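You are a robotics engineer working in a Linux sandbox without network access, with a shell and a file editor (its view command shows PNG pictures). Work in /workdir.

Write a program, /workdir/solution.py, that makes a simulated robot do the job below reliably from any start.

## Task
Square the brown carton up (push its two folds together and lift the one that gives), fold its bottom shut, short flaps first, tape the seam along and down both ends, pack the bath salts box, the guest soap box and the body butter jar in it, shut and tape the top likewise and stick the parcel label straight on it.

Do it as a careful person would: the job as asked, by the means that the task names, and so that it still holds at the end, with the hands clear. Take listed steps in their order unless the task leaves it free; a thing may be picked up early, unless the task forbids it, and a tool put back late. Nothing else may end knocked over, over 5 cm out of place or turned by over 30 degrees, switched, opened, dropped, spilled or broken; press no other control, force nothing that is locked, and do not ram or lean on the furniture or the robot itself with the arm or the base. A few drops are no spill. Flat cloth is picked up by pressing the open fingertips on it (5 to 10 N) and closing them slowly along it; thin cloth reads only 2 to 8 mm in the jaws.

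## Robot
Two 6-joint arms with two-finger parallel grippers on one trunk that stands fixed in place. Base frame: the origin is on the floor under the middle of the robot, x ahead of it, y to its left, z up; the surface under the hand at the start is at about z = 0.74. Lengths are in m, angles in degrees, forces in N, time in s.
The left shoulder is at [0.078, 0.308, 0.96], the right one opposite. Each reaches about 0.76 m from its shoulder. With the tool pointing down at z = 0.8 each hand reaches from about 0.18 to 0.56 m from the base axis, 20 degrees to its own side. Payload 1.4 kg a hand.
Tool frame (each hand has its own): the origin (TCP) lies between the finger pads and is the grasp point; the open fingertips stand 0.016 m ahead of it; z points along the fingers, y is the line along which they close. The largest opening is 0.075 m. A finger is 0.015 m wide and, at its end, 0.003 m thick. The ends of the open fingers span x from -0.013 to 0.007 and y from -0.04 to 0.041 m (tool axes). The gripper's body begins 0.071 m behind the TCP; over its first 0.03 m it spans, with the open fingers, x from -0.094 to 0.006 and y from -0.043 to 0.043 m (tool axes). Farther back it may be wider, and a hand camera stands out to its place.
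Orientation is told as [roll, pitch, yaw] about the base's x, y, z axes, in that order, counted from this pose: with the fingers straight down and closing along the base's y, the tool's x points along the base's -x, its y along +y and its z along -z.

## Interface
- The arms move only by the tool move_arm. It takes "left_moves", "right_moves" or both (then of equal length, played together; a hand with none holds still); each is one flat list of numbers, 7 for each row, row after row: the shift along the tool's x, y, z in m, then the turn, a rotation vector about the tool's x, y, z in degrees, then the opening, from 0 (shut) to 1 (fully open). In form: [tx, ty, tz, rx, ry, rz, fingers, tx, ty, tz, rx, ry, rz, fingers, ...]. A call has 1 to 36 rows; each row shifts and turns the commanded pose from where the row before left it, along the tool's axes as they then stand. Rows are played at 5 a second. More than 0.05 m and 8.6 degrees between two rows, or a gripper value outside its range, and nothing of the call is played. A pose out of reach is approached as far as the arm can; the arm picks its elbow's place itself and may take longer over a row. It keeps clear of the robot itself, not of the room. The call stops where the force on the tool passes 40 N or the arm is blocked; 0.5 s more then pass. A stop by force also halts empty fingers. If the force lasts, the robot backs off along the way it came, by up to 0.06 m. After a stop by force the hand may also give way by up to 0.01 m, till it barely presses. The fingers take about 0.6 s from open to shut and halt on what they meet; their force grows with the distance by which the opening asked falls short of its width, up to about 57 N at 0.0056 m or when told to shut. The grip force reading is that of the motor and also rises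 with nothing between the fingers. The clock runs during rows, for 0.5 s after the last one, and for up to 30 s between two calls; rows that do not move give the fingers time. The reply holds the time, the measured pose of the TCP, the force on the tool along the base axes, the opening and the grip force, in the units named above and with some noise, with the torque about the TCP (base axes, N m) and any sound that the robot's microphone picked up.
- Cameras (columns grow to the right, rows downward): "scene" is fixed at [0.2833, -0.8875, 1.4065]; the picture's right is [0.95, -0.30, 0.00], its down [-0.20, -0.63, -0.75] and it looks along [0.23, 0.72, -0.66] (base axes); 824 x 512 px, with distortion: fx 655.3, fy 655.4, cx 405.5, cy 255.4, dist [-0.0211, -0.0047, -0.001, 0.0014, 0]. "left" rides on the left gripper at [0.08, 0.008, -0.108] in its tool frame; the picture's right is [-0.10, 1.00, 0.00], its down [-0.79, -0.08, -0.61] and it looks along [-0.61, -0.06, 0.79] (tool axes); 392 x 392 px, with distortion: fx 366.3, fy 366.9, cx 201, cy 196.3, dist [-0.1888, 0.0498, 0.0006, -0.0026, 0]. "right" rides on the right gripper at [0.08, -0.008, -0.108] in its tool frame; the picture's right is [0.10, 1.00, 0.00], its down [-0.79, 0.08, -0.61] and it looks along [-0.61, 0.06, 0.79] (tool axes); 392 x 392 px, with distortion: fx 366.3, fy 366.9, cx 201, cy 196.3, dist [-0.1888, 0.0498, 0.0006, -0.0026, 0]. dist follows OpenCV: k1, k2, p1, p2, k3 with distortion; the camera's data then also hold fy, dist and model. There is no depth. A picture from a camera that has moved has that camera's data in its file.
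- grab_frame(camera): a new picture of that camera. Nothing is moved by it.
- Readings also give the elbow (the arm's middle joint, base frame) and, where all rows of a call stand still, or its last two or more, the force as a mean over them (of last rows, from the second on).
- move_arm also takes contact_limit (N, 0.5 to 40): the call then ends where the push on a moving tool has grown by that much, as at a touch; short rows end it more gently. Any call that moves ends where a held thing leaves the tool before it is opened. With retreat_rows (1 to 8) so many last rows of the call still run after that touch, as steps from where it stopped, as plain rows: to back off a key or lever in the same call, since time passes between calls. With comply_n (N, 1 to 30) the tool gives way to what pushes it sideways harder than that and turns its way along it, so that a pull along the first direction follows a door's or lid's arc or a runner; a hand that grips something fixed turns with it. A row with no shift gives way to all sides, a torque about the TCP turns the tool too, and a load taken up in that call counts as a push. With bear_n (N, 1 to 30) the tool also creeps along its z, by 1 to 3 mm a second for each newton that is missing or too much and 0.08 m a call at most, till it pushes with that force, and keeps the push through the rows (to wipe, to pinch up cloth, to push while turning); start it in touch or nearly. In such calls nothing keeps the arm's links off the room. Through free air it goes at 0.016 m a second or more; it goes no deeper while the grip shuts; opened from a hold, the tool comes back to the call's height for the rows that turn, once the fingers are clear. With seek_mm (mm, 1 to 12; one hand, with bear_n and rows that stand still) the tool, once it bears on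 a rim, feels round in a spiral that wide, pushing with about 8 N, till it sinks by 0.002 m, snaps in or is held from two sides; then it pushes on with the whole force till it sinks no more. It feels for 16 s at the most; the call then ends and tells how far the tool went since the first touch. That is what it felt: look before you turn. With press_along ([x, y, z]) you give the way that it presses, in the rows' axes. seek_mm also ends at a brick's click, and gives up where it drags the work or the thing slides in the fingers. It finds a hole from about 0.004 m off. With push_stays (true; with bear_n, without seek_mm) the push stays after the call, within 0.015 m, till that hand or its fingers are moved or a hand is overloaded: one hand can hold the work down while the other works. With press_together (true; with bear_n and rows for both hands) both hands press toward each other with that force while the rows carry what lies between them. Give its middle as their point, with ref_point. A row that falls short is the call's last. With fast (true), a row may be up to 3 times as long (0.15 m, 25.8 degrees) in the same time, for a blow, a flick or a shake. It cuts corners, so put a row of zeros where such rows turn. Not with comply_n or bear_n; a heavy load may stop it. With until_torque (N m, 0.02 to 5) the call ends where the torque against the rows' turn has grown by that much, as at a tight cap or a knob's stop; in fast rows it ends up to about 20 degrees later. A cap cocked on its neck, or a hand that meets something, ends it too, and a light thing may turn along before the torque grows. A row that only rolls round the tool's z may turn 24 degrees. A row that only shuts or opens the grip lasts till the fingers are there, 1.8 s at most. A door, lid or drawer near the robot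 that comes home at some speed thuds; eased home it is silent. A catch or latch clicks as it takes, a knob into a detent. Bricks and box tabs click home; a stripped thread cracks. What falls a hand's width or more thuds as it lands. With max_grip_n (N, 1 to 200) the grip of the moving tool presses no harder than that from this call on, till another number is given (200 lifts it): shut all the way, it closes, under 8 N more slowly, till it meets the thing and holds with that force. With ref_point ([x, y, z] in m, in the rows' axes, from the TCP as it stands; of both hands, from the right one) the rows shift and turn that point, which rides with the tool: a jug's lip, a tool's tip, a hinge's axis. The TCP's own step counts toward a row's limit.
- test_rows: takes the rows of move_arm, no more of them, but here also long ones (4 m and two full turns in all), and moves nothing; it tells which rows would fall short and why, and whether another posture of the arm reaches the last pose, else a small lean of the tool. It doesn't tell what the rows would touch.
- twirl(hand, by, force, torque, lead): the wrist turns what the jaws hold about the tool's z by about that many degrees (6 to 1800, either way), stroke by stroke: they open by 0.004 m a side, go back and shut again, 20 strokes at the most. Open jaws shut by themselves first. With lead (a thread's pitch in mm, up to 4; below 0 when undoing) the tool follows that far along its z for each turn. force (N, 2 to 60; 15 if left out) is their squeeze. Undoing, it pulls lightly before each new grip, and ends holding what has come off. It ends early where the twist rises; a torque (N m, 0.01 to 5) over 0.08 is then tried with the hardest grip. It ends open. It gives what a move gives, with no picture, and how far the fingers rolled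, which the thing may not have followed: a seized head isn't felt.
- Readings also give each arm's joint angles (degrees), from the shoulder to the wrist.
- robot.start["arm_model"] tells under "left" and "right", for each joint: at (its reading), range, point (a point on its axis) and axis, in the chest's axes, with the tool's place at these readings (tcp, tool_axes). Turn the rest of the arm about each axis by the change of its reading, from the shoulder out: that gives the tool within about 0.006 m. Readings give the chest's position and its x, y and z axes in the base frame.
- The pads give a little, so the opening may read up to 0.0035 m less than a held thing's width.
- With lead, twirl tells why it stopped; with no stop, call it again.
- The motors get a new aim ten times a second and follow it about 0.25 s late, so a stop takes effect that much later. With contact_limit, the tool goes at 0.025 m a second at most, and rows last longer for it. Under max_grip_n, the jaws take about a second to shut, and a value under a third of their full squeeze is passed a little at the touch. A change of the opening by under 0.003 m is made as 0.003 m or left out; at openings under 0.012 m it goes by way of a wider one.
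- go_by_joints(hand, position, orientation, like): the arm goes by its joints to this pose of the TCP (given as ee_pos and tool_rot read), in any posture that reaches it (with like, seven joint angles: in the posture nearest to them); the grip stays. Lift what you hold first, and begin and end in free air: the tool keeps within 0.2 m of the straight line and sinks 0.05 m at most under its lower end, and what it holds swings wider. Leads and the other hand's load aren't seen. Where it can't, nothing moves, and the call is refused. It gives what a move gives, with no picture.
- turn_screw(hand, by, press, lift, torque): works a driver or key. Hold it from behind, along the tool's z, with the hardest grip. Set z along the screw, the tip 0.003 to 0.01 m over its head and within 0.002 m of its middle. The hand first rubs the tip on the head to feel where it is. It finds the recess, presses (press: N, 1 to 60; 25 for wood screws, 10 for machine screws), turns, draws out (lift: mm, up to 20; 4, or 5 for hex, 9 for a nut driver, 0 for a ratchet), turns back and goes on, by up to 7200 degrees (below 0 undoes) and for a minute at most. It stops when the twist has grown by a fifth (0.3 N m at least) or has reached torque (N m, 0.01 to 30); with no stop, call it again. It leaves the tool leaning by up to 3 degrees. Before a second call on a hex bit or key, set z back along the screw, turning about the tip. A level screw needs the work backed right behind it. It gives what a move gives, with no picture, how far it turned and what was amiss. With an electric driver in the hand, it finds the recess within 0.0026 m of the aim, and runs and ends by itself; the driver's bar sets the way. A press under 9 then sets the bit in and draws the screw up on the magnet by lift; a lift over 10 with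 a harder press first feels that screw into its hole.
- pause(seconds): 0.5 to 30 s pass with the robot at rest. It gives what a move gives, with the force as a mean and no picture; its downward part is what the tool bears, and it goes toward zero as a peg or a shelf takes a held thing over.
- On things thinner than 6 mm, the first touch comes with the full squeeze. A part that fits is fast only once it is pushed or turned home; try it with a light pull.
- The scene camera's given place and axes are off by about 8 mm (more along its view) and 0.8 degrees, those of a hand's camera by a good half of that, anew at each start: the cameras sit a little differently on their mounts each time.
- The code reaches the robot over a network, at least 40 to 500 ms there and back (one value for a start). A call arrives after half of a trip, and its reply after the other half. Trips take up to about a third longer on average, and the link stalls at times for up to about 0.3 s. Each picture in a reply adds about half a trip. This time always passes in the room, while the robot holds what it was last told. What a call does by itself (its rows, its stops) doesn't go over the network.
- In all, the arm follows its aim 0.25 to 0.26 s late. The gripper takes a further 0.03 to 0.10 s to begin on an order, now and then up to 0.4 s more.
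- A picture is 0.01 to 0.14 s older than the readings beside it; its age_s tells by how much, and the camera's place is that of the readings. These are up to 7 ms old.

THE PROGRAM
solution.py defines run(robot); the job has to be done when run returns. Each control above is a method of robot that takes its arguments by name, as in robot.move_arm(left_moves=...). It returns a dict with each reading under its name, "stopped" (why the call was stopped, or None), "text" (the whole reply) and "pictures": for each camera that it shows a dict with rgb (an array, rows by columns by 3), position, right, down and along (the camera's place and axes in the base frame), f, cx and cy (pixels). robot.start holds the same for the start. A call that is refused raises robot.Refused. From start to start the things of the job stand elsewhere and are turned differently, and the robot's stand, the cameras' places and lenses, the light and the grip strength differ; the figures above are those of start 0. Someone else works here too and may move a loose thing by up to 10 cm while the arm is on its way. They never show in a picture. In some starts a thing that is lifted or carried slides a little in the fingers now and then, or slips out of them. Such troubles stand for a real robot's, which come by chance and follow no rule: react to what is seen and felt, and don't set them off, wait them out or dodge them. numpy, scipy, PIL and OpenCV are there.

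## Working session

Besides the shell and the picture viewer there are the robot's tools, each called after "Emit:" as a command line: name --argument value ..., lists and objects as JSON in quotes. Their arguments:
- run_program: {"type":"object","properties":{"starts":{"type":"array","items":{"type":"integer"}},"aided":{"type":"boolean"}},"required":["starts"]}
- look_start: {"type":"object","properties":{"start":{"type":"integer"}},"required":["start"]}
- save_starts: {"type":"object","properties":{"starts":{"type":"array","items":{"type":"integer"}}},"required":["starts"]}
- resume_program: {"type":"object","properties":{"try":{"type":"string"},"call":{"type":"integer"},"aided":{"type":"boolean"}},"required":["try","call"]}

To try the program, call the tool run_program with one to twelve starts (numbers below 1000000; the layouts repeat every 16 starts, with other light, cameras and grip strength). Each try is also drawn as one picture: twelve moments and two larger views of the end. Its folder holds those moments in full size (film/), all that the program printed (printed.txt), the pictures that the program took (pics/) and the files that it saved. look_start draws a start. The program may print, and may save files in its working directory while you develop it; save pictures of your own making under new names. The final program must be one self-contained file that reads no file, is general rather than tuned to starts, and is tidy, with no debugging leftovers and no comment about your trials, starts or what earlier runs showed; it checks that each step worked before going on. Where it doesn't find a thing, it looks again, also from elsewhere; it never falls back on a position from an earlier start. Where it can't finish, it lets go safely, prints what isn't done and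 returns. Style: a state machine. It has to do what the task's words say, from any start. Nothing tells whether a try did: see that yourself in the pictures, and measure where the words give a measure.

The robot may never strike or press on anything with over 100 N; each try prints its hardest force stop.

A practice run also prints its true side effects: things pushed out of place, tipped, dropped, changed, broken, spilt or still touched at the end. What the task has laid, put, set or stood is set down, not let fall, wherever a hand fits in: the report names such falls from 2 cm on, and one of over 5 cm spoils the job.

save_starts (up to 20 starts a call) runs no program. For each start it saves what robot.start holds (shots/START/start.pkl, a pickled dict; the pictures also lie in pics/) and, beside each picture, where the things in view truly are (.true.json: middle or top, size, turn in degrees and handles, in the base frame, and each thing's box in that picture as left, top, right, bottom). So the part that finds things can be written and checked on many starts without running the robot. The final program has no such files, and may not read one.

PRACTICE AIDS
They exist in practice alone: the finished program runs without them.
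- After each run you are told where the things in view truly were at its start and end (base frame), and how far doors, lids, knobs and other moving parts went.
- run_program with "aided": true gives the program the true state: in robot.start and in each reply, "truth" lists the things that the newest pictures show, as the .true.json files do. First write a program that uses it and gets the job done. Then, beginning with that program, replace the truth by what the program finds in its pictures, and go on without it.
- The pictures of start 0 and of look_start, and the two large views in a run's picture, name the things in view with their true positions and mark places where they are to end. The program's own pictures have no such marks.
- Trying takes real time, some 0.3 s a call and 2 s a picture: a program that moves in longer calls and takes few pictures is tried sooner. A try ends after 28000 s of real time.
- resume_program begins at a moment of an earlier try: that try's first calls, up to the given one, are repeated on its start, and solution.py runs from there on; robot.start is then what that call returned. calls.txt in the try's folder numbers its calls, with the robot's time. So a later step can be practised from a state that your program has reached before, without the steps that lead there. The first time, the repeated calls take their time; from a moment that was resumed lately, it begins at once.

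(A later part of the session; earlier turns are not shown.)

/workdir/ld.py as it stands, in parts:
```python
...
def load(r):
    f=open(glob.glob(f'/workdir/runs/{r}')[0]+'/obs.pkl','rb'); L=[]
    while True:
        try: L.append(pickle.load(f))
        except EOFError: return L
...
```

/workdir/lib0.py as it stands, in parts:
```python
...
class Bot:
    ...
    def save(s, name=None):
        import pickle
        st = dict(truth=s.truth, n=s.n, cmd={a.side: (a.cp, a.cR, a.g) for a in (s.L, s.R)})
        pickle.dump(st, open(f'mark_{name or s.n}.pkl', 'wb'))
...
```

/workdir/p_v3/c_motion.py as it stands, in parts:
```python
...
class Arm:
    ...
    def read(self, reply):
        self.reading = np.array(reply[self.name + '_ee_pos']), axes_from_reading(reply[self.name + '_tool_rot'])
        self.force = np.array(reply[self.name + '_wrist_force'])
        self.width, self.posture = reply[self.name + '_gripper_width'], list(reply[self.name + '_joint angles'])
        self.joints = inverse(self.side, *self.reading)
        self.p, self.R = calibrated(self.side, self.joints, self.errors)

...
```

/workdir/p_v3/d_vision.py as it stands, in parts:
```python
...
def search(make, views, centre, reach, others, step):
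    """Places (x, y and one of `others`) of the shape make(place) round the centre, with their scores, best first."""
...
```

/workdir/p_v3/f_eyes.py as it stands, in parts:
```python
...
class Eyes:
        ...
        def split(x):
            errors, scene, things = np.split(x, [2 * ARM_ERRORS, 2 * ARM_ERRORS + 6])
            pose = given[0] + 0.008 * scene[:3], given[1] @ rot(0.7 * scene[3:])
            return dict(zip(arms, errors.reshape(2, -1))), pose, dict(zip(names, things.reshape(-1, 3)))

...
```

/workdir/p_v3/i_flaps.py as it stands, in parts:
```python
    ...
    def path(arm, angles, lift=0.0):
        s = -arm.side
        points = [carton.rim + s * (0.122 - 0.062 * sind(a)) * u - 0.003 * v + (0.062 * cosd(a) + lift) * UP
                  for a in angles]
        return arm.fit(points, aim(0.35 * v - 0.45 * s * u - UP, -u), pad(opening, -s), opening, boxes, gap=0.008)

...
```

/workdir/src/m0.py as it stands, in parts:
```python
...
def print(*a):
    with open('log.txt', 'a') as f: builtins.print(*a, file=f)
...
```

Emit:
run_program --starts '[200,201,202,203,204,205,206,207,208,209]'

```text
start 200: the program ran to its end; ended at 2040 s after 1121 calls; force stops 0; side effects: none; picture: runs/137_start200/film.png
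truly, at the start (base frame, m): brown carton middle [0.489, -0.187, 0.742], turned -89.0 degrees; bath salts box middle [0.554, 0.103, 0.763], turned -86.0 degrees; brown carton inside top [0.445, -0.187, 0.828], turned -89.0 degrees; guest soap box middle [0.457, 0.139, 0.759], turned -86.0 degrees; body butter jar middle [0.463, 0.042, 0.764], turned -86.0 degrees; parcel label middle [0.664, 0.054, 0.815], turned -90.0 degrees; brown carton front bottom flap middle [0.395, -0.188, 0.742], turned to 0.0 degrees (shut 90.0, open 0.0); brown carton left bottom flap middle [0.399, -0.153, 0.749], turned to 0.0 degrees (shut 90.0, open 0.0); brown carton back bottom flap middle [0.398, -0.358, 0.752], turned to 0.0 degrees (shut 90.0, open 0.0); brown carton left wall middle [0.488, -0.151, 0.749], turned to 2.0 degrees (shut 90.0, open 0.0); brown carton back wall middle [0.492, -0.356, 0.752], turned to 178.0 degrees (shut 90.0, open 0.0); brown carton left top flap middle [0.578, -0.15, 0.749], turned to 0.0 degrees (shut 90.0, open 0.0); brown carton front top flap middle [0.583, -0.185, 0.742], turned to 0.0 degrees (shut 90.0, open 0.0); brown carton back top flap middle [0.586, -0.355, 0.752], turned to 0.0 degrees (shut 90.0, open 0.0); toiletries tray middle [0.504, 0.1, 0.745], turned -86.0 degrees; blue tape gun middle [0.533, -0.551, 0.769], turned 11.0 degrees
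truly, at the end (base frame, m): brown carton middle [0.574, -0.19, 0.792], turned -88.0 degrees; parcel label middle [0.45, -0.19, 0.845], turned -179.0 degrees; brown carton right top flap middle [0.49, -0.271, 0.839], turned to 89.8 degrees (shut 90.0, open 0.0); brown carton back top flap middle [0.444, -0.194, 0.843], turned to 89.6 degrees (shut 90.0, open 0.0); brown carton right wall middle [0.491, -0.314, 0.792], turned to 89.9 degrees (shut 90.0, open 0.0); brown carton back wall middle [0.401, -0.195, 0.792], turned to 90.1 degrees (shut 90.0, open 0.0); brown carton front top flap middle [0.531, -0.191, 0.843], turned to 90.1 degrees (shut 90.0, open 0.0); brown carton left top flap middle [0.485, -0.114, 0.839], turned to 89.8 degrees (shut 90.0, open 0.0); blue tape gun middle [0.538, -0.551, 0.769], turned 12.0 degrees; brown carton left wall middle [0.484, -0.071, 0.792], turned to 89.9 degrees (shut 90.0, open 0.0); toiletries tray middle [0.506, 0.1, 0.745], turned -87.0 degrees
truly, parts that move: brown carton front bottom flap turns from 90 (shut) to 0 (open) degrees: 0 at the start, -3.5 to 90.3 on the way, 90 at the end; brown carton left bottom flap turns from 90 (shut) to 0 (open) degrees: 0 at the start, -1.6 to 111 on the way, 89.7 at the end; brown carton back bottom flap turns from 90 (shut) to 0 (open) degrees: 0 at the start, -8.3 to 90.3 on the way, 90 at the end; brown carton left wall turns from 90 (shut) to 0 (open) degrees: 2 at the start, 2 to 135 on the way, 89.9 at the end; brown carton back wall turns from 90 (shut) to 0 (open) degrees: 178 at the start, 45 to 178 on the way, 90.1 at the end; brown carton left top flap turns from 90 (shut) to 0 (open) degrees: 0 at the start, 0 to 106.9 on the way, 89.8 at the end; brown carton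 front top flap turns from 90 (shut) to 0 (open) degrees: 0 at the start, -3.3 to 90.3 on the way, 90.1 at the end; brown carton back top flap turns from 90 (shut) to 0 (open) degrees: 0 at the start, -0.5 to 89.6 on the way, 89.6 at the end
pack: the jar has been moved

start 201: the program ran to its end; ended at 2195 s after 1238 calls; force stops 0; side effects: none; picture: runs/137_start201/film.png
truly, at the start (base frame, m): brown carton middle [0.407, -0.266, 0.742], turned -83.0 degrees; bath salts box middle [0.49, 0.0, 0.763], turned -90.0 degrees; brown carton inside top [0.363, -0.272, 0.828], turned -83.0 degrees; guest soap box middle [0.395, 0.042, 0.759], turned -90.0 degrees; body butter jar middle [0.395, -0.055, 0.764], turned -90.0 degrees; parcel label middle [0.618, 0.006, 0.815], turned -109.0 degrees; brown carton left bottom flap middle [0.314, -0.242, 0.749], turned to 0.0 degrees (shut 90.0, open 0.0); brown carton front bottom flap middle [0.314, -0.278, 0.742], turned to 0.0 degrees (shut 90.0, open 0.0); brown carton left wall middle [0.403, -0.231, 0.749], turned to 2.0 degrees (shut 90.0, open 0.0); brown carton back bottom flap middle [0.335, -0.446, 0.752], turned to 0.0 degrees (shut 90.0, open 0.0); brown carton back wall middle [0.428, -0.435, 0.752], turned to 178.0 degrees (shut 90.0, open 0.0); brown carton left top flap middle [0.492, -0.22, 0.749], turned to 0.0 degrees (shut 90.0, open 0.0); brown carton front top flap middle [0.5, -0.255, 0.742], turned to 0.0 degrees (shut 90.0, open 0.0); brown carton back top flap middle [0.521, -0.423, 0.752], turned to 0.0 degrees (shut 90.0, open 0.0); toiletries tray middle [0.44, 0.0, 0.745], turned -90.0 degrees
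truly, at the end (base frame, m): brown carton middle [0.545, -0.28, 0.792], turned -88.0 degrees; parcel label middle [0.42, -0.282, 0.845], turned -178.0 degrees; brown carton right top flap middle [0.461, -0.361, 0.839], turned to 89.8 degrees (shut 90.0, open 0.0); brown carton back top flap middle [0.415, -0.283, 0.843], turned to 89.6 degrees (shut 90.0, open 0.0); brown carton front top flap middle [0.502, -0.281, 0.843], turned to 90.1 degrees (shut 90.0, open 0.0); brown carton back wall middle [0.372, -0.285, 0.792], turned to 89.7 degrees (shut 90.0, open 0.0); brown carton right wall middle [0.462, -0.404, 0.792], turned to 90.3 degrees (shut 90.0, open 0.0); brown carton left top flap middle [0.456, -0.204, 0.839], turned to 89.8 degrees (shut 90.0, open 0.0); brown carton left wall middle [0.454, -0.16, 0.792], turned to 90.3 degrees (shut 90.0, open 0.0); blue tape gun middle [0.468, -0.639, 0.769], turned 17.0 degrees
truly, parts that move: brown carton left bottom flap turns from 90 (shut) to 0 (open) degrees: 0 at the start, 0 to 101.2 on the way, 89.7 at the end; brown carton front bottom flap turns from 90 (shut) to 0 (open) degrees: 0 at the start, -2.6 to 90.3 on the way, 90 at the end; brown carton left wall turns from 90 (shut) to 0 (open) degrees: 2 at the start, 2 to 135 on the way, 90.3 at the end; brown carton back bottom flap turns from 90 (shut) to 0 (open) degrees: 0 at the start, -6.1 to 90.1 on the way, 90 at the end; brown carton back wall turns from 90 (shut) to 0 (open) degrees: 178 at the start, 45 to 178 on the way, 89.7 at the end; brown carton left top flap turns from 90 (shut) to 0 (open) degrees: 0 at the start, 0 to 110.9 on the way, 89.8 at the end; brown carton front top flap turns from 90 (shut) to 0 (open) degrees: 0 at the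 start, -1.3 to 90.3 on the way, 90.1 at the end; brown carton back top flap turns from 90 (shut) to 0 (open) degrees: 0 at the start, -3.6 to 89.6 on the way, 89.6 at the end
pack: stopped in row 6 (right hand): the held thing left the tool; the commanded pose is now the measured one
short_flaps: the short flaps jam
short_flaps: the short flaps jam
short_flaps: the short flaps jam
short_flaps: the short flaps jam

start 202: the program ran to its end; ended at 1660 s after 1036 calls; force stops 0; side effects: none; picture: runs/137_start202/film.png
truly, at the start (base frame, m): brown carton middle [0.408, -0.124, 0.742], turned -81.0 degrees; bath salts box middle [0.49, 0.15, 0.763], turned -90.0 degrees; brown carton inside top [0.364, -0.131, 0.829], turned -81.0 degrees; guest soap box middle [0.395, 0.192, 0.759], turned -90.0 degrees; body butter jar middle [0.395, 0.095, 0.764], turned -90.0 degrees; parcel label middle [0.63, 0.138, 0.815], turned -90.0 degrees; brown carton left bottom flap middle [0.314, -0.104, 0.749], turned to 0.1 degrees (shut 90.0, open 0.0); brown carton front bottom flap middle [0.316, -0.139, 0.742], turned to -0.0 degrees (shut 90.0, open 0.0); brown carton left wall middle [0.403, -0.089, 0.749], turned to 2.0 degrees (shut 90.0, open 0.0); toiletries tray middle [0.44, 0.15, 0.745], turned -90.0 degrees; brown carton back bottom flap middle [0.344, -0.307, 0.752], turned to 0.1 degrees (shut 90.0, open 0.0); brown carton back wall middle [0.436, -0.292, 0.752], turned to 178.0 degrees (shut 90.0, open 0.0); brown carton left top flap middle [0.491, -0.075, 0.749], turned to 0.1 degrees (shut 90.0, open 0.0); brown carton right bottom flap middle [0.353, -0.341, 0.745], turned to -0.1 degrees (shut 90.0, open 0.0); brown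 carton front top flap middle [0.501, -0.109, 0.742], turned to -0.0 degrees (shut 90.0, open 0.0); brown carton right wall middle [0.442, -0.326, 0.745], turned to 2.0 degrees (shut 90.0, open 0.0)
truly, at the end (base frame, m): brown carton middle [0.538, -0.13, 0.792], turned -87.0 degrees; parcel label middle [0.412, -0.139, 0.845], turned -178.0 degrees; brown carton right top flap middle [0.455, -0.213, 0.839], turned to 89.9 degrees (shut 90.0, open 0.0); brown carton right wall middle [0.457, -0.256, 0.792], turned to 90.0 degrees (shut 90.0, open 0.0); brown carton back top flap middle [0.408, -0.136, 0.843], turned to 90.2 degrees (shut 90.0, open 0.0); brown carton back wall middle [0.365, -0.138, 0.792], turned to 90.0 degrees (shut 90.0, open 0.0); brown carton front top flap middle [0.495, -0.132, 0.843], turned to 90.1 degrees (shut 90.0, open 0.0); blue tape gun middle [0.495, -0.564, 0.769], turned 28.0 degrees; toiletries tray middle [0.44, 0.15, 0.745], turned -90.0 degrees; brown carton left top flap middle [0.448, -0.056, 0.839], turned to 89.9 degrees (shut 90.0, open 0.0); brown carton left wall middle [0.446, -0.012, 0.792], turned to 90.0 degrees (shut 90.0, open 0.0)
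truly, parts that move: brown carton left bottom flap turns from 90 (shut) to 0 (open) degrees: 0.1 at the start, 0.1 to 105.3 on the way, 89.7 at the end; brown carton front bottom flap turns from 90 (shut) to 0 (open) degrees: -0 at the start, -5.1 to 90.3 on the way, 90 at the end; brown carton left wall turns from 90 (shut) to 0 (open) degrees: 2 at the start, 2 to 135 on the way, 90 at the end; brown carton back bottom flap turns from 90 (shut) to 0 (open) degrees: 0.1 at the start, -6.5 to 90.3 on the way, 90 at the end; brown carton back wall turns from 90 (shut) to 0 (open) degrees: 178 at the start, 45 to 178 on the way, 90 at the end; brown carton left top flap turns from 90 (shut) to 0 (open) degrees: 0.1 at the start, 0.1 to 106.9 on the way, 89.9 at the end; brown carton right bottom flap turns from 90 (shut) to 0 (open) degrees: -0.1 at the start, -0.1 to 105.3 on the way, 89.7 at the end; brown carton front top flap turns from 90 (shut) to 0 (open) degrees: -0 at the start, -2.1 to 90.3 on the way, 90.1 at the end

start 203: the program ran to its end; ended at 1812 s after 1078 calls; force stops 0; side effects: none; picture: runs/137_start203/film.png
truly, at the start (base frame, m): brown carton middle [0.496, -0.181, 0.742], turned -87.0 degrees; bath salts box middle [0.504, 0.071, 0.763], turned -165.0 degrees; brown carton inside top [0.451, -0.183, 0.828], turned -87.0 degrees; guest soap box middle [0.52, 0.173, 0.759], turned -165.0 degrees; body butter jar middle [0.426, 0.149, 0.764], turned -165.0 degrees; parcel label middle [0.678, 0.088, 0.815], turned -78.0 degrees; brown carton left bottom flap middle [0.404, -0.15, 0.749], turned to 0.0 degrees (shut 90.0, open 0.0); brown carton front bottom flap middle [0.402, -0.186, 0.742], turned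 to 0.0 degrees (shut 90.0, open 0.0); brown carton back bottom flap middle [0.411, -0.355, 0.752], turned to 0.0 degrees (shut 90.0, open 0.0); brown carton left wall middle [0.494, -0.146, 0.749], turned to 2.0 degrees (shut 90.0, open 0.0); brown carton back wall middle [0.505, -0.35, 0.752], turned to 178.0 degrees (shut 90.0, open 0.0); brown carton left top flap middle [0.583, -0.141, 0.749], turned to 0.0 degrees (shut 90.0, open 0.0); brown carton front top flap middle [0.589, -0.175, 0.742], turned to 0.0 degrees (shut 90.0, open 0.0); brown carton back top flap middle [0.599, -0.345, 0.752], turned to 0.0 degrees (shut 90.0, open 0.0); toiletries tray middle [0.491, 0.119, 0.745], turned -165.0 degrees
truly, at the end (base frame, m): brown carton middle [0.566, -0.188, 0.792], turned -89.0 degrees; parcel label middle [0.444, -0.194, 0.845], turned -180.0 degrees; brown carton right top flap middle [0.48, -0.268, 0.839], turned to 89.8 degrees (shut 90.0, open 0.0); brown carton right wall middle [0.481, -0.311, 0.792], turned to 89.9 degrees (shut 90.0, open 0.0); brown carton back top flap middle [0.435, -0.19, 0.843], turned to 89.6 degrees (shut 90.0, open 0.0); brown carton back wall middle [0.392, -0.191, 0.792], turned to 90.1 degrees (shut 90.0, open 0.0); brown carton front top flap middle [0.522, -0.189, 0.843], turned to 90.1 degrees (shut 90.0, open 0.0); brown carton left top flap middle [0.477, -0.111, 0.839], turned to 89.8 degrees (shut 90.0, open 0.0); blue tape gun middle [0.513, -0.577, 0.769], turned -4.0 degrees; toiletries tray middle [0.491, 0.119, 0.745], turned -165.0 degrees; brown carton left wall middle [0.477, -0.067, 0.792], turned to 89.9 degrees (shut 90.0, open 0.0)
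truly, parts that move: brown carton left bottom flap turns from 90 (shut) to 0 (open) degrees: 0 at the start, 0 to 107.4 on the way, 89.7 at the end; brown carton front bottom flap turns from 90 (shut) to 0 (open) degrees: 0 at the start, -3.4 to 90.3 on the way, 90 at the end; brown carton back bottom flap turns from 90 (shut) to 0 (open) degrees: 0 at the start, -10.6 to 90.3 on the way, 90 at the end; brown carton left wall turns from 90 (shut) to 0 (open) degrees: 2 at the start, 2 to 135 on the way, 89.9 at the end; brown carton back wall turns from 90 (shut) to 0 (open) degrees: 178 at the start, 45 to 178 on the way, 90.1 at the end; brown carton left top flap turns from 90 (shut) to 0 (open) degrees: 0 at the start, 0 to 109.4 on the way, 89.8 at the end; brown carton front top flap turns from 90 (shut) to 0 (open) degrees: 0 at the start, -1.6 to 90.3 on the way, 90.1 at the end; brown carton back top flap turns from 90 (shut) to 0 (open) degrees: 0 at the start, -1.4 to 89.8 on the way, 89.6 at the end

start 204: the program ran to its end; ended at 1894 s after 1046 calls; force stops 0; side effects: none; picture: runs/137_start204/film.png
truly, at the start (base frame, m): brown carton middle [0.433, -0.267, 0.742], turned -82.0 degrees; bath salts box middle [0.49, 0.0, 0.763], turned -90.0 degrees; brown carton inside top [0.389, -0.274, 0.828], turned -82.0 degrees; guest soap box middle [0.395, 0.042, 0.759], turned -90.0 degrees; body butter jar middle [0.395, -0.055, 0.764], turned -90.0 degrees; parcel label middle [0.601, -0.024, 0.815], turned -92.0 degrees; brown carton left bottom flap middle [0.339, -0.246, 0.749], turned to 0.0 degrees (shut 90.0, open 0.0); brown carton front bottom flap middle [0.34, -0.281, 0.742], turned to 0.0 degrees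 (shut 90.0, open 0.0); brown carton left wall middle [0.428, -0.233, 0.749], turned to 2.0 degrees (shut 90.0, open 0.0); brown carton left top flap middle [0.517, -0.22, 0.749], turned to 0.0 degrees (shut 90.0, open 0.0); brown carton back bottom flap middle [0.365, -0.449, 0.752], turned to 0.0 degrees (shut 90.0, open 0.0); brown carton front top flap middle [0.526, -0.254, 0.742], turned to 0.0 degrees (shut 90.0, open 0.0); brown carton back wall middle [0.458, -0.436, 0.752], turned to 178.0 degrees (shut 90.0, open 0.0); toiletries tray middle [0.44, 0.0, 0.745], turned -90.0 degrees; brown carton back top flap middle [0.55, -0.422, 0.752], turned to 0.0 degrees (shut 90.0, open 0.0); blue parts tray middle [0.45, -0.19, 0.607], turned -90.0 degrees
truly, at the end (base frame, m): brown carton middle [0.55, -0.279, 0.792], turned -90.0 degrees; parcel label middle [0.427, -0.278, 0.845], turned 179.0 degrees; brown carton right top flap middle [0.463, -0.358, 0.839], turned to 89.9 degrees (shut 90.0, open 0.0); brown carton back top flap middle [0.419, -0.279, 0.843], turned to 90.2 degrees (shut 90.0, open 0.0); brown carton front top flap middle [0.507, -0.279, 0.843], turned to 90.1 degrees (shut 90.0, open 0.0); brown carton back wall middle [0.376, -0.279, 0.792], turned to 90.0 degrees (shut 90.0, open 0.0); brown carton right wall middle [0.463, -0.401, 0.792], turned to 90.0 degrees (shut 90.0, open 0.0); brown carton left top flap middle [0.463, -0.201, 0.839], turned to 89.9 degrees (shut 90.0, open 0.0); brown carton left wall middle [0.463, -0.157, 0.792], turned to 90.0 degrees (shut 90.0, open 0.0); blue tape gun middle [0.478, -0.704, 0.769], turned 24.0 degrees; teal parts tray middle [0.46, -0.44, 0.604], turned -90.0 degrees; carton leaflet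 middle [0.775, -0.345, 0.873], turned -88.0 degrees
truly, parts that move: brown carton left bottom flap turns from 90 (shut) to 0 (open) degrees: 0 at the start, 0 to 102.6 on the way, 89.7 at the end; brown carton front bottom flap turns from 90 (shut) to 0 (open) degrees: 0 at the start, -2.7 to 90.3 on the way, 90 at the end; brown carton left wall turns from 90 (shut) to 0 (open) degrees: 2 at the start, 2 to 135 on the way, 90 at the end; brown carton left top flap turns from 90 (shut) to 0 (open) degrees: 0 at the start, 0 to 110.2 on the way, 89.9 at the end; brown carton back bottom flap turns from 90 (shut) to 0 (open) degrees: 0 at the start, -3.5 to 90.3 on the way, 90 at the end; brown carton front top flap turns from 90 (shut) to 0 (open) degrees: 0 at the start, -1.6 to 90.3 on the way, 90.1 at the end; brown carton back wall turns from 90 (shut) to 0 (open) degrees: 178 at the start, 45 to 178 on the way, 90 at the end; brown carton back top flap turns from 90 (shut) to 0 (open) degrees: 0 at the start, -0.5 to 90.3 on the way, 90.2 at the end

start 205: the program ran to its end; ended at 2231 s after 1154 calls; force stops 0; side effects: none; picture: runs/137_start205/film.png
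truly, at the start (base frame, m): brown carton middle [0.538, -0.282, 0.742], turned -82.0 degrees; bath salts box middle [0.559, -0.007, 0.763], turned -87.0 degrees; brown carton inside top [0.494, -0.288, 0.828], turned -82.0 degrees; guest soap box middle [0.462, 0.031, 0.759], turned -87.0 degrees; body butter jar middle [0.466, -0.066, 0.764], turned -87.0 degrees; parcel label middle [0.676, -0.039, 0.815], turned -87.0 degrees; brown carton left bottom flap middle [0.444, -0.259, 0.749], turned to 0.0 degrees (shut 90.0, open 0.0); brown carton front bottom flap middle [0.445, -0.295, 0.742], turned to 0.0 degrees (shut 90.0, open 0.0); brown carton left wall middle [0.533, -0.247, 0.749], turned to 2.0 degrees (shut 90.0, open 0.0); brown carton back bottom flap middle [0.469, -0.463, 0.752], turned to 0.0 degrees (shut 90.0, open 0.0); brown carton right bottom flap middle [0.477, -0.497, 0.745], turned to -0.0 degrees (shut 90.0, open 0.0); brown carton back wall middle [0.562, -0.45, 0.752], turned to 178.0 degrees (shut 90.0, open 0.0); brown carton left top flap middle [0.622, -0.234, 0.749], turned to 0.0 degrees (shut 90.0, open 0.0); toiletries tray middle [0.509, -0.009, 0.745], turned -87.0 degrees; brown carton front top flap middle [0.631, -0.269, 0.742], turned to 0.0 degrees (shut 90.0, open 0.0)
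truly, at the end (base frame, m): brown carton middle [0.584, -0.297, 0.792], turned -91.0 degrees; parcel label middle [0.461, -0.296, 0.845], turned 178.0 degrees; brown carton back top flap middle [0.453, -0.294, 0.843], turned to 90.2 degrees (shut 90.0, open 0.0); brown carton right top flap middle [0.496, -0.374, 0.839], turned to 89.9 degrees (shut 90.0, open 0.0); brown carton back wall middle [0.41, -0.293, 0.792], turned to 89.8 degrees (shut 90.0, open 0.0); brown carton right wall middle [0.495, -0.417, 0.792], turned to 90.2 degrees (shut 90.0, open 0.0); brown carton front top flap middle [0.541, -0.297, 0.843], turned to 90.0 degrees (shut 90.0, open 0.0); brown carton left top flap middle [0.498, -0.217, 0.839], turned to 89.9 degrees (shut 90.0, open 0.0); brown carton left wall middle [0.499, -0.174, 0.792], turned to 90.2 degrees (shut 90.0, open 0.0); blue tape gun middle [0.539, -0.668, 0.769], turned -25.0 degrees
truly, parts that move: brown carton left bottom flap turns from 90 (shut) to 0 (open) degrees: 0 at the start, 0 to 101.2 on the way, 89.7 at the end; brown carton front bottom flap turns from 90 (shut) to 0 (open) degrees: 0 at the start, -2.1 to 90.3 on the way, 90 at the end; brown carton left wall turns from 90 (shut) to 0 (open) degrees: 2 at the start, 2 to 135 on the way, 90.2 at the end; brown carton back bottom flap turns from 90 (shut) to 0 (open) degrees: 0 at the start, -2.4 to 90.3 on the way, 90 at the end; brown carton right bottom flap turns from 90 (shut) to 0 (open) degrees: -0 at the start, -0 to 112.1 on the way, 89.7 at the end; brown carton back wall turns from 90 (shut) to 0 (open) degrees: 178 at the start, 45 to 178 on the way, 89.8 at the end; brown carton left top flap turns from 90 (shut) to 0 (open) degrees: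 0 at the start, 0 to 112.4 on the way, 89.9 at the end; brown carton front top flap turns from 90 (shut) to 0 (open) degrees: 0 at the start, -1.5 to 90.3 on the way, 90 at the end

start 206: the program ran to its end; ended at 2481 s after 1232 calls; force stops 1, the hardest at 40 N; side effects: none; picture: runs/137_start206/film.png
truly, at the start (base frame, m): brown carton middle [0.51, -0.205, 0.742], turned -90.0 degrees; bath salts box middle [0.54, 0.05, 0.763], turned -90.0 degrees; brown carton inside top [0.465, -0.205, 0.828], turned -90.0 degrees; guest soap box middle [0.445, 0.092, 0.759], turned -90.0 degrees; body butter jar middle [0.445, -0.005, 0.764], turned -90.0 degrees; parcel label middle [0.684, 0.02, 0.815], turned -90.0 degrees; brown carton left bottom flap middle [0.42, -0.17, 0.749], turned to 0.0 degrees (shut 90.0, open 0.0); brown carton front bottom flap middle [0.416, -0.205, 0.742], turned to 0.0 degrees (shut 90.0, open 0.0); brown carton left wall middle [0.51, -0.17, 0.749], turned to 2.0 degrees (shut 90.0, open 0.0); brown carton back bottom flap middle [0.416, -0.375, 0.752], turned to 0.0 degrees (shut 90.0, open 0.0); toiletries tray middle [0.49, 0.05, 0.745], turned -90.0 degrees; brown carton right bottom flap middle [0.42, -0.41, 0.745], turned to -0.0 degrees (shut 90.0, open 0.0); brown carton back wall middle [0.51, -0.375, 0.752], turned to 178.0 degrees (shut 90.0, open 0.0); brown carton left top flap middle [0.6, -0.17, 0.749], turned to 0.0 degrees (shut 90.0, open 0.0); brown carton right wall middle [0.51, -0.41, 0.745], turned to 2.0 degrees (shut 90.0, open 0.0); brown carton front top flap middle [0.604, -0.205, 0.742], turned to 0.0 degrees (shut 90.0, open 0.0)
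truly, at the end (base frame, m): brown carton middle [0.555, -0.229, 0.792], turned -89.0 degrees; parcel label middle [0.432, -0.234, 0.845], turned -180.0 degrees; brown carton right top flap middle [0.47, -0.31, 0.839], turned to 89.8 degrees (shut 90.0, open 0.0); brown carton back top flap middle [0.425, -0.232, 0.843], turned to 90.1 degrees (shut 90.0, open 0.0); brown carton right wall middle [0.471, -0.353, 0.792], turned to 90.0 degrees (shut 90.0, open 0.0); brown carton back wall middle [0.382, -0.233, 0.792], turned to 90.0 degrees (shut 90.0, open 0.0); brown carton front top flap middle [0.512, -0.23, 0.843], turned to 90.1 degrees (shut 90.0, open 0.0); brown carton left top flap middle [0.467, -0.152, 0.839], turned to 89.8 degrees (shut 90.0, open 0.0); brown carton left wall middle [0.466, -0.109, 0.792], turned to 90.0 degrees (shut 90.0, open 0.0); blue tape gun middle [0.538, -0.62, 0.769], turned -2.0 degrees; toiletries tray middle [0.49, 0.05, 0.745], turned -90.0 degrees
truly, parts that move: brown carton left bottom flap turns from 90 (shut) to 0 (open) degrees: 0 at the start, -2.6 to 107.2 on the way, 89.7 at the end; brown carton front bottom flap turns from 90 (shut) to 0 (open) degrees: 0 at the start, -1.3 to 90.3 on the way, 90 at the end; brown carton left wall turns from 90 (shut) to 0 (open) degrees: 2 at the start, 2 to 135 on the way, 90 at the end; brown carton back bottom flap turns from 90 (shut) to 0 (open) degrees: 0 at the start, -8.8 to 90.3 on the way, 90 at the end; brown carton right bottom flap turns from 90 (shut) to 0 (open) degrees: -0 at the start, -34.9 to 111.3 on the way, 89.7 at the end; brown carton back wall turns from 90 (shut) to 0 (open) degrees: 178 at the start, 45 to 178 on the way, 90 at the end; brown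 carton left top flap turns from 90 (shut) to 0 (open) degrees: 0 at the start, 0 to 112.6 on the way, 89.8 at the end; brown carton right wall turns from 90 (shut) to 0 (open) degrees: 2 at the start, 2 to 135 on the way, 90 at the end
stand: stopped in row 28 (right hand): the force on the tool passed its limit at 40 N (the readings are from after the stop); the commanded pose is now the measured one

start 207: the program ran to its end; ended at 2255 s after 1102 calls; force stops 0; side effects: none; picture: runs/137_start207/film.png
truly, at the start (base frame, m): brown carton middle [0.51, -0.205, 0.742], turned -90.0 degrees; bath salts box middle [0.54, 0.05, 0.763], turned -90.0 degrees; brown carton inside top [0.465, -0.205, 0.828], turned -90.0 degrees; guest soap box middle [0.445, 0.092, 0.759], turned -90.0 degrees; body butter jar middle [0.445, -0.005, 0.764], turned -90.0 degrees; parcel label middle [0.684, 0.02, 0.815], turned -90.0 degrees; toiletries tray middle [0.49, 0.05, 0.745], turned -90.0 degrees; brown carton left bottom flap middle [0.42, -0.17, 0.749], turned to 0.0 degrees (shut 90.0, open 0.0); brown carton front bottom flap middle [0.416, -0.205, 0.742], turned to 0.0 degrees (shut 90.0, open 0.0); brown carton back bottom flap middle [0.416, -0.375, 0.752], turned to 0.0 degrees (shut 90.0, open 0.0); brown carton left wall middle [0.51, -0.17, 0.749], turned to 2.0 degrees (shut 90.0, open 0.0); brown carton right bottom flap middle [0.42, -0.41, 0.745], turned to -0.0 degrees (shut 90.0, open 0.0); brown carton back wall middle [0.51, -0.375, 0.752], turned to 178.0 degrees (shut 90.0, open 0.0); brown carton left top flap middle [0.6, -0.17, 0.749], turned to 0.0 degrees (shut 90.0, open 0.0); brown carton right wall middle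 [0.51, -0.41, 0.745], turned to 2.0 degrees (shut 90.0, open 0.0); brown carton front top flap middle [0.604, -0.205, 0.742], turned to 0.0 degrees (shut 90.0, open 0.0)
truly, at the end (base frame, m): brown carton middle [0.553, -0.235, 0.792], turned -91.0 degrees; parcel label middle [0.429, -0.237, 0.845], turned 178.0 degrees; brown carton right top flap middle [0.465, -0.313, 0.839], turned to 89.8 degrees (shut 90.0, open 0.0); brown carton back top flap middle [0.422, -0.234, 0.843], turned to 90.1 degrees (shut 90.0, open 0.0); brown carton right wall middle [0.464, -0.356, 0.792], turned to 89.9 degrees (shut 90.0, open 0.0); brown carton front top flap middle [0.509, -0.235, 0.843], turned to 90.1 degrees (shut 90.0, open 0.0); brown carton back wall middle [0.379, -0.233, 0.792], turned to 90.1 degrees (shut 90.0, open 0.0); brown carton left top flap middle [0.467, -0.156, 0.839], turned to 89.8 degrees (shut 90.0, open 0.0); brown carton left wall middle [0.467, -0.112, 0.792], turned to 89.9 degrees (shut 90.0, open 0.0); blue tape gun middle [0.541, -0.619, 0.769], turned 1.0 degrees; toiletries tray middle [0.49, 0.05, 0.745], turned -90.0 degrees
truly, parts that move: brown carton left bottom flap turns from 90 (shut) to 0 (open) degrees: 0 at the start, -0.5 to 105.5 on the way, 89.7 at the end; brown carton front bottom flap turns from 90 (shut) to 0 (open) degrees: 0 at the start, -2.6 to 90.3 on the way, 90 at the end; brown carton back bottom flap turns from 90 (shut) to 0 (open) degrees: 0 at the start, -10.3 to 90.3 on the way, 90 at the end; brown carton left wall turns from 90 (shut) to 0 (open) degrees: 2 at the start, 2 to 135 on the way, 89.9 at the end; brown carton right bottom flap turns from 90 (shut) to 0 (open) degrees: -0 at the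 start, -0 to 106.4 on the way, 89.7 at the end; brown carton back wall turns from 90 (shut) to 0 (open) degrees: 178 at the start, 45 to 178 on the way, 90.1 at the end; brown carton left top flap turns from 90 (shut) to 0 (open) degrees: 0 at the start, 0 to 109.4 on the way, 89.8 at the end; brown carton right wall turns from 90 (shut) to 0 (open) degrees: 2 at the start, 2 to 135 on the way, 89.9 at the end
pack: the jar is not between the fingers

start 208: the program ran to its end; ended at 1771 s after 1053 calls; force stops 0; side effects: none; picture: runs/137_start208/film.png
truly, at the start (base frame, m): bath salts box middle [0.547, 0.049, 0.763], turned -89.0 degrees; brown carton inside top [0.455, -0.234, 0.828], turned -100.0 degrees; guest soap box middle [0.452, 0.089, 0.759], turned -89.0 degrees; body butter jar middle [0.454, -0.008, 0.764], turned -89.0 degrees; parcel label middle [0.674, 0.067, 0.815], turned -96.0 degrees; brown carton left bottom flap middle [0.416, -0.191, 0.749], turned to 0.0 degrees (shut 90.0, open 0.0); brown carton front bottom flap middle [0.406, -0.225, 0.742], turned to 0.0 degrees (shut 90.0, open 0.0); brown carton left wall middle [0.505, -0.207, 0.749], turned to 2.0 degrees (shut 90.0, open 0.0); brown carton back bottom flap middle [0.376, -0.392, 0.752], turned to 0.0 degrees (shut 90.0, open 0.0); brown carton right bottom flap middle [0.374, -0.427, 0.745], turned to -0.0 degrees (shut 90.0, open 0.0); brown carton back wall middle [0.469, -0.409, 0.752], turned to 178.0 degrees (shut 90.0, open 0.0); toiletries tray middle [0.497, 0.048, 0.745], turned -89.0 degrees; brown carton left top flap middle [0.593, -0.223, 0.749], turned to 0.0 degrees (shut 90.0, open 0.0); brown carton front top flap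 middle [0.591, -0.258, 0.742], turned to 0.0 degrees (shut 90.0, open 0.0); brown carton right wall middle [0.462, -0.444, 0.745], turned to 2.0 degrees (shut 90.0, open 0.0)
truly, at the end (base frame, m): brown carton middle [0.571, -0.236, 0.792], turned -90.0 degrees; parcel label middle [0.443, -0.241, 0.845], turned 180.0 degrees; brown carton right top flap middle [0.485, -0.316, 0.839], turned to 90.0 degrees (shut 90.0, open 0.0); brown carton back top flap middle [0.441, -0.237, 0.843], turned to 90.2 degrees (shut 90.0, open 0.0); brown carton right wall middle [0.485, -0.359, 0.792], turned to 90.0 degrees (shut 90.0, open 0.0); brown carton back wall middle [0.397, -0.238, 0.792], turned to 90.0 degrees (shut 90.0, open 0.0); brown carton front top flap middle [0.528, -0.237, 0.843], turned to 90.1 degrees (shut 90.0, open 0.0); brown carton left top flap middle [0.484, -0.158, 0.839], turned to 90.0 degrees (shut 90.0, open 0.0); brown carton left wall middle [0.483, -0.115, 0.792], turned to 90.0 degrees (shut 90.0, open 0.0); blue tape gun middle [0.51, -0.631, 0.769], turned 0.0 degrees
truly, parts that move: brown carton left bottom flap turns from 90 (shut) to 0 (open) degrees: 0 at the start, 0 to 105.8 on the way, 89.7 at the end; brown carton front bottom flap turns from 90 (shut) to 0 (open) degrees: 0 at the start, -2.5 to 90.3 on the way, 90 at the end; brown carton left wall turns from 90 (shut) to 0 (open) degrees: 2 at the start, 2 to 135 on the way, 90 at the end; brown carton back bottom flap turns from 90 (shut) to 0 (open) degrees: 0 at the start, -8.9 to 90.3 on the way, 90 at the end; brown carton right bottom flap turns from 90 (shut) to 0 (open) degrees: -0 at the start, -0 to 109.1 on the way, 89.7 at the end; brown carton back wall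 turns from 90 (shut) to 0 (open) degrees: 178 at the start, 45 to 178 on the way, 90 at the end; brown carton left top flap turns from 90 (shut) to 0 (open) degrees: 0 at the start, 0 to 109 on the way, 90 at the end; brown carton front top flap turns from 90 (shut) to 0 (open) degrees: 0 at the start, -1.3 to 90.3 on the way, 90.1 at the end

start 209: the program ran to its end; ended at 1747 s after 1065 calls; force stops 0; side effects: none; picture: runs/137_start209/film.png
truly, at the start (base frame, m): bath salts box middle [0.54, 0.05, 0.763], turned -90.0 degrees; brown carton inside top [0.463, -0.208, 0.828], turned -85.0 degrees; guest soap box middle [0.445, 0.092, 0.759], turned -90.0 degrees; body butter jar middle [0.445, -0.005, 0.764], turned -90.0 degrees; parcel label middle [0.683, 0.057, 0.815], turned -88.0 degrees; brown carton front bottom flap middle [0.414, -0.212, 0.742], turned to 0.0 degrees (shut 90.0, open 0.0); brown carton left bottom flap middle [0.415, -0.176, 0.749], turned to 0.0 degrees (shut 90.0, open 0.0); brown carton back bottom flap middle [0.427, -0.381, 0.752], turned to 0.0 degrees (shut 90.0, open 0.0); brown carton right bottom flap middle [0.434, -0.416, 0.745], turned to -0.0 degrees (shut 90.0, open 0.0); brown carton left wall middle [0.505, -0.169, 0.749], turned to 2.0 degrees (shut 90.0, open 0.0); brown carton back wall middle [0.521, -0.373, 0.752], turned to 178.0 degrees (shut 90.0, open 0.0); brown carton right wall middle [0.524, -0.409, 0.745], turned to 2.0 degrees (shut 90.0, open 0.0); brown carton left top flap middle [0.594, -0.162, 0.749], turned to 0.0 degrees (shut 90.0, open 0.0); brown carton front top flap middle [0.601, -0.197, 0.742], turned to 0.0 degrees (shut 90.0, open 0.0); brown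 carton back top flap middle [0.614, -0.366, 0.752], turned to 0.0 degrees (shut 90.0, open 0.0); brown carton right top flap middle [0.613, -0.401, 0.745], turned to -0.0 degrees (shut 90.0, open 0.0)
truly, at the end (base frame, m): brown carton middle [0.568, -0.232, 0.792], turned -89.0 degrees; parcel label middle [0.439, -0.236, 0.845], turned -180.0 degrees; brown carton right top flap middle [0.483, -0.313, 0.839], turned to 89.9 degrees (shut 90.0, open 0.0); brown carton back top flap middle [0.437, -0.235, 0.843], turned to 90.2 degrees (shut 90.0, open 0.0); brown carton right wall middle [0.484, -0.356, 0.792], turned to 90.1 degrees (shut 90.0, open 0.0); brown carton back wall middle [0.394, -0.236, 0.792], turned to 89.9 degrees (shut 90.0, open 0.0); brown carton front top flap middle [0.525, -0.233, 0.843], turned to 90.1 degrees (shut 90.0, open 0.0); brown carton left top flap middle [0.479, -0.155, 0.839], turned to 89.9 degrees (shut 90.0, open 0.0); blue tape gun middle [0.528, -0.565, 0.769], turned -17.0 degrees; brown carton left wall middle [0.478, -0.112, 0.792], turned to 90.1 degrees (shut 90.0, open 0.0)
truly, parts that move: brown carton front bottom flap turns from 90 (shut) to 0 (open) degrees: 0 at the start, -2 to 90.3 on the way, 90 at the end; brown carton left bottom flap turns from 90 (shut) to 0 (open) degrees: 0 at the start, 0 to 108.7 on the way, 89.7 at the end; brown carton back bottom flap turns from 90 (shut) to 0 (open) degrees: 0 at the start, -9.8 to 90.3 on the way, 90 at the end; brown carton right bottom flap turns from 90 (shut) to 0 (open) degrees: -0 at the start, -0.8 to 106.6 on the way, 89.7 at the end; brown carton left wall turns from 90 (shut) to 0 (open) degrees: 2 at the start, 2 to 135 on the way, 90.1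 at the end; brown carton back wall turns from 90 (shut) to 0 (open) degrees: 178 at the start, 45 to 178 on the way, 89.9 at the end; brown carton right wall turns from 90 (shut) to 0 (open) degrees: 2 at the start, 2 to 135 on the way, 90.1 at the end; brown carton left top flap turns from 90 (shut) to 0 (open) degrees: 0 at the start, 0 to 109.8 on the way, 89.9 at the end
```

```bash
cd /workdir; cat chk.py; python3 -W ignore chk.py "137*"; ls v | head -30; for d in runs/137*; do echo $d; cat $d/printed.txt | cut -c1-140; done; cmp solution.py final_v3.py && echo same
```

```text
"""chk.py RUNGLOB : bottom tape, contents, last right-end view, end, for unaided runs"""
import sys,glob,json,os,numpy as np,cv2
from PIL import Image,ImageDraw
S=250
def proj(j,p):
    d=np.array(p)-j['position']; z=d@j['along']; f=j.get('f',j.get('fx')); return np.array([j['cx']+f*(d@j['right'])/z,j['cy']+f*(d@j['down'])/z]),f/z
def crop(f,p,half):
    j=json.load(open(f[:-4]+'.json')); c,k=proj(j,p); r=half*k
    return Image.open(f).convert('RGB').crop((int(c[0]-r),int(c[1]-r),int(c[0]+r),int(c[1]+r))).resize((S,S),Image.BICUBIC)
def hsv(im): return cv2.cvtColor(np.array(im),cv2.COLOR_RGB2HSV).astype(int)
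rows=[]
for d in sorted(glob.glob('runs/'+sys.argv[1]),key=lambda d:int(d.split('start')[1])):
    fs=sorted(glob.glob(d+'/pics/*.png'),key=lambda f:int(os.path.basename(f).split('_')[0]))
    sc=[f for f in fs if 'scene' in f]; n=lambda f:int(os.path.basename(f).split('_')[0])
    # where the tape is at the end
    last=sc[-1]; best=None
    def orange(f,p):
        h=hsv(crop(f,p,.13)); return ((h[...,0]>8)&(h[...,0]<20)&(h[...,1]>165)&(h[...,2]>120)).mean()
    y=max(np.arange(-.34,-.08,.02),key=lambda y:orange(last,[.465,y,.84]))
    o=np.array([orange(f,[.465,y+.02,.92]) for f in sc]); N=n(last)
    first=[i for i,f in enumerate(sc) if .36*N<n(f)<.56*N]; top=o[first].max(); i=[k for k in first if o[k]>.7*top][-1]
    def items(f):
        j=json.load(open(f[:-4]+'.json')); c,k=proj(j,[.46,y,.76])
        if not(60<c[0]<330 and 30<c[1]<300): return 0
        h=hsv(crop(f,[.46,y,.76],.09)); s=h[...,1]>70
        return ((h[...,0]>75)&(h[...,0]<100)&s&(h[...,2]>110)).sum()>150 and ((h[...,0]>125)&(h[...,0]<150)&s).sum()>60 and ((h[...,0]>160)&(h[...,0]<178)&(h[...,1]>45)&(h[...,2]>130)).sum()
    hand=[f for f in fs if 'scene' not in f and .5*N<n(f)<.8*N]; inside=max(hand,key=items)
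    ims=[crop(sc[i],[.465,y+.02,.88],.19),crop(inside,[.46,y,.77],.13),crop(last,[.465,y,.81],.19),Image.open(sorted(glob.glob(d+'/film/*.png'))[-1]).convert('RGB').resize((int(S*1.6),S))]
    ImageDraw.Draw(ims[0]).text((3,2),d.split('start')[1],fill='yellow'); rows.append(np.hstack([np.array(i) for i in ims]))
for k in range(0,len(rows),5): Image.fromarray(np.vstack(rows[k:k+5])).save(f'v/c{k//5}.png')
a.png
b.png
board.png
c.png
c0.png
c1.png
c2.png
c3.png
c4.png
c5.png
c6.png
c7.png
m0.png
m1.png
runs/137_start200
pack: the jar has been moved
runs/137_start201
pack: stopped in row 6 (right hand): the held thing left the tool; the commanded pose is now the measured one
short_flaps: the short flaps jam
short_flaps: the short flaps jam
short_flaps: the short flaps jam
short_flaps: the short flaps jam
runs/137_start202
runs/137_start203
runs/137_start204
runs/137_start205
runs/137_start206
stand: stopped in row 28 (right hand): the force on the tool passed its limit at 40 N (the readings are from after the stop); the commanded 
runs/137_start207
pack: the jar is not between the fingers
runs/137_start208
runs/137_start209
same
```

View /workdir/v/c0.png

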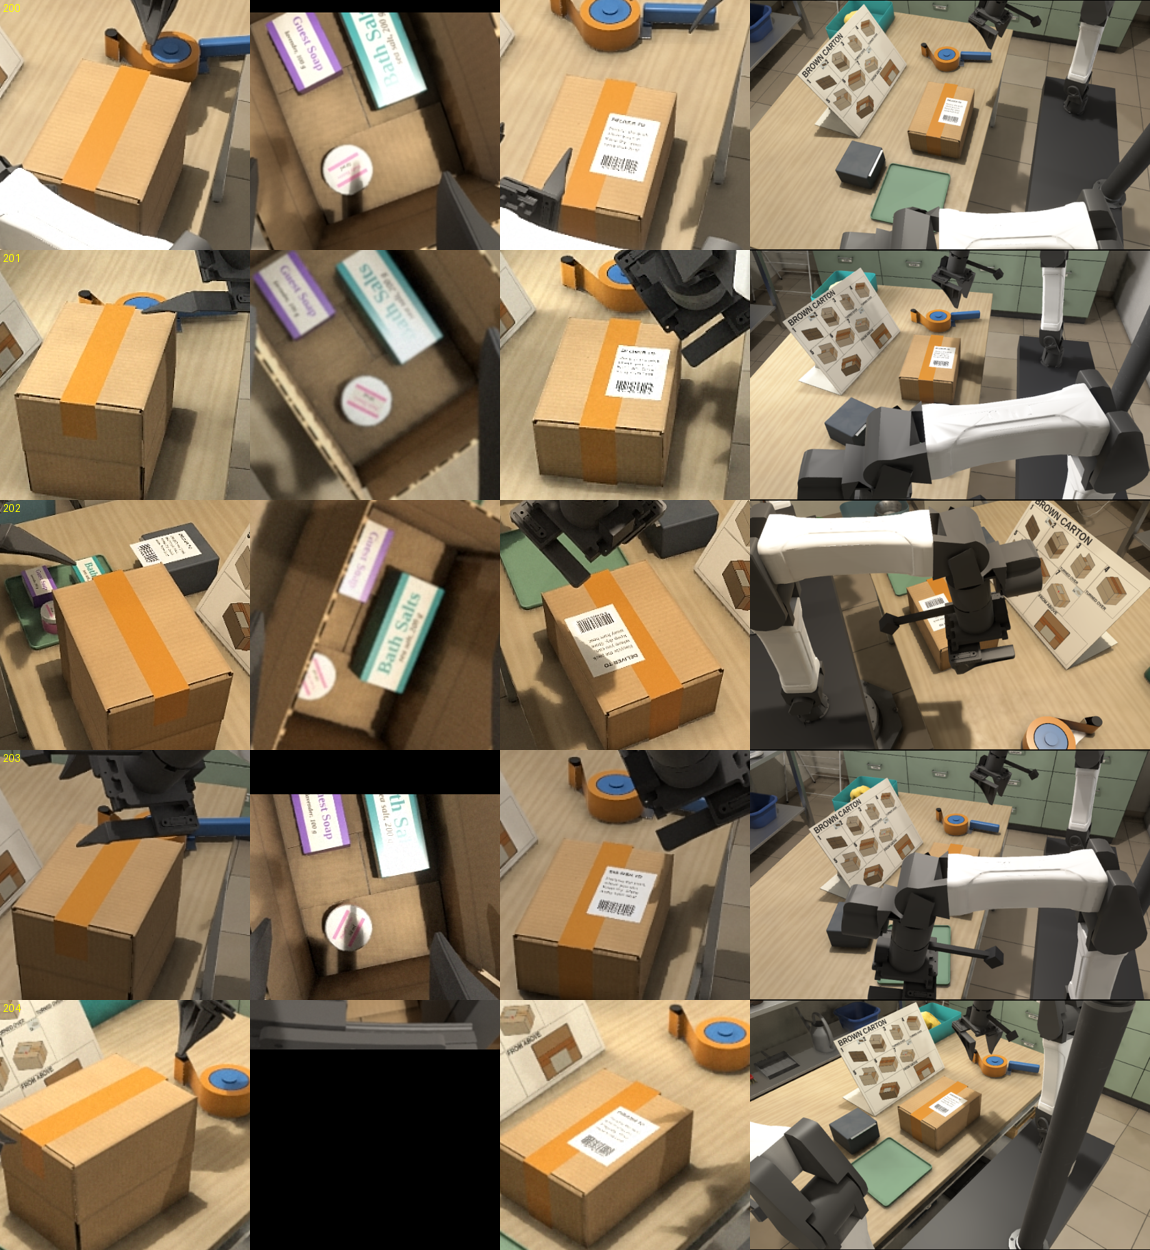

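View /workdir/v/c1.png

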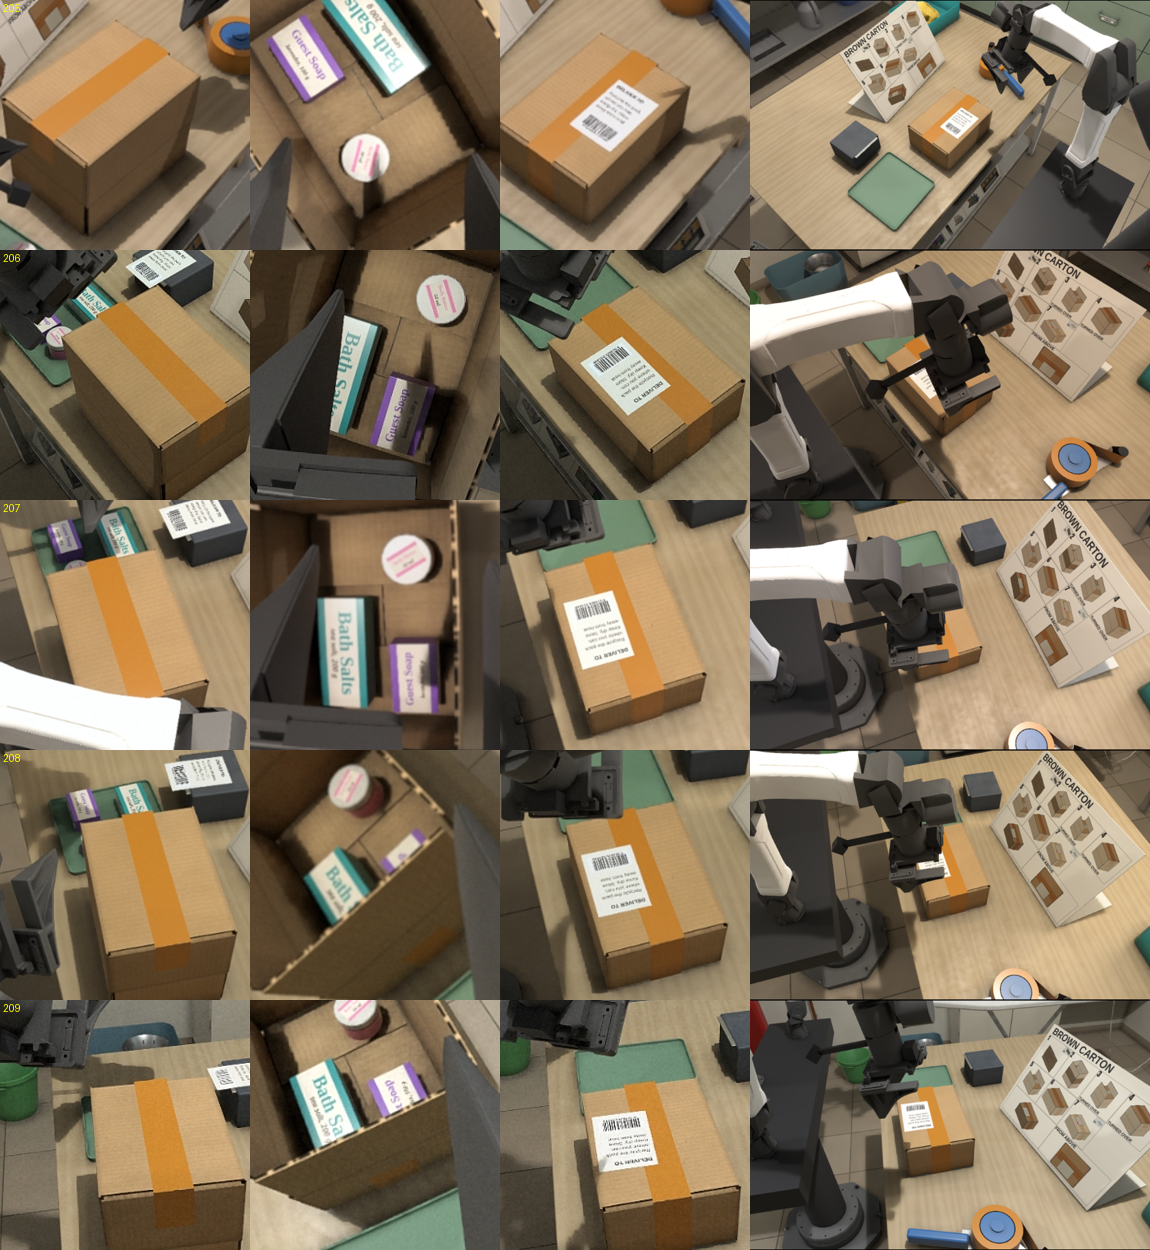

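```bash
cd /workdir && cat > /tmp/v.py <<'E'
import glob,os,json,numpy as np,re
from PIL import Image,ImageDraw
n=lambda f:int(os.path.basename(f).split('_')[0])
def tiles(fs,S=230):
    out=[]
    for f in fs:
        im=Image.open(f).convert('RGB').resize((S,S)); ImageDraw.Draw(im).text((3,2),f.split('/')[1][-3:]+' '+os.path.basename(f),fill='yellow'); out.append(np.array(im))
    while len(out)%6: out.append(np.zeros((S,S,3),np.uint8))
    return np.vstack([np.hstack(out[i:i+6]) for i in range(0,len(out),6)])
def hand(d): return sorted([f for f in glob.glob(d+'/pics/*.png') if 'scene' not in f],key=n)
d='runs/137_start204'; fs=hand(d); N=n(fs[-1])
def down(f):
    j=json.load(open(f[:-4]+'.json')); p=np.array(j['position']); a=np.array(j['along']); q=p+a*(0.8-p[2])/a[2]; return a[2]<-0.9 and np.hypot(q[0]-.46,q[1]+.27)<.12
A=[f for f in fs if .5*N<n(f)<.7*N and down(f)][:6]
Image.fromarray(tiles(A)).save('v/a.png')
for s in(201,206,207):
    L=open(f'runs/137_start{s}/calls.txt').read().split('\n'); print(s,len(L),L[0][:150]); print([l[:200] for l in L if re.search('stop|thud|left the',l)][:6])
E
python3 -W ignore /tmp/v.py; ls runs/137_start201
```

```text
201 1239 1 1.3 s move_arm
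[]
206 1233 1 2.3 s move_arm
[]
207 1103 1 2.4 s move_arm
[]
calls.txt
film
film.png
pics
printed.txt
solution.py
```

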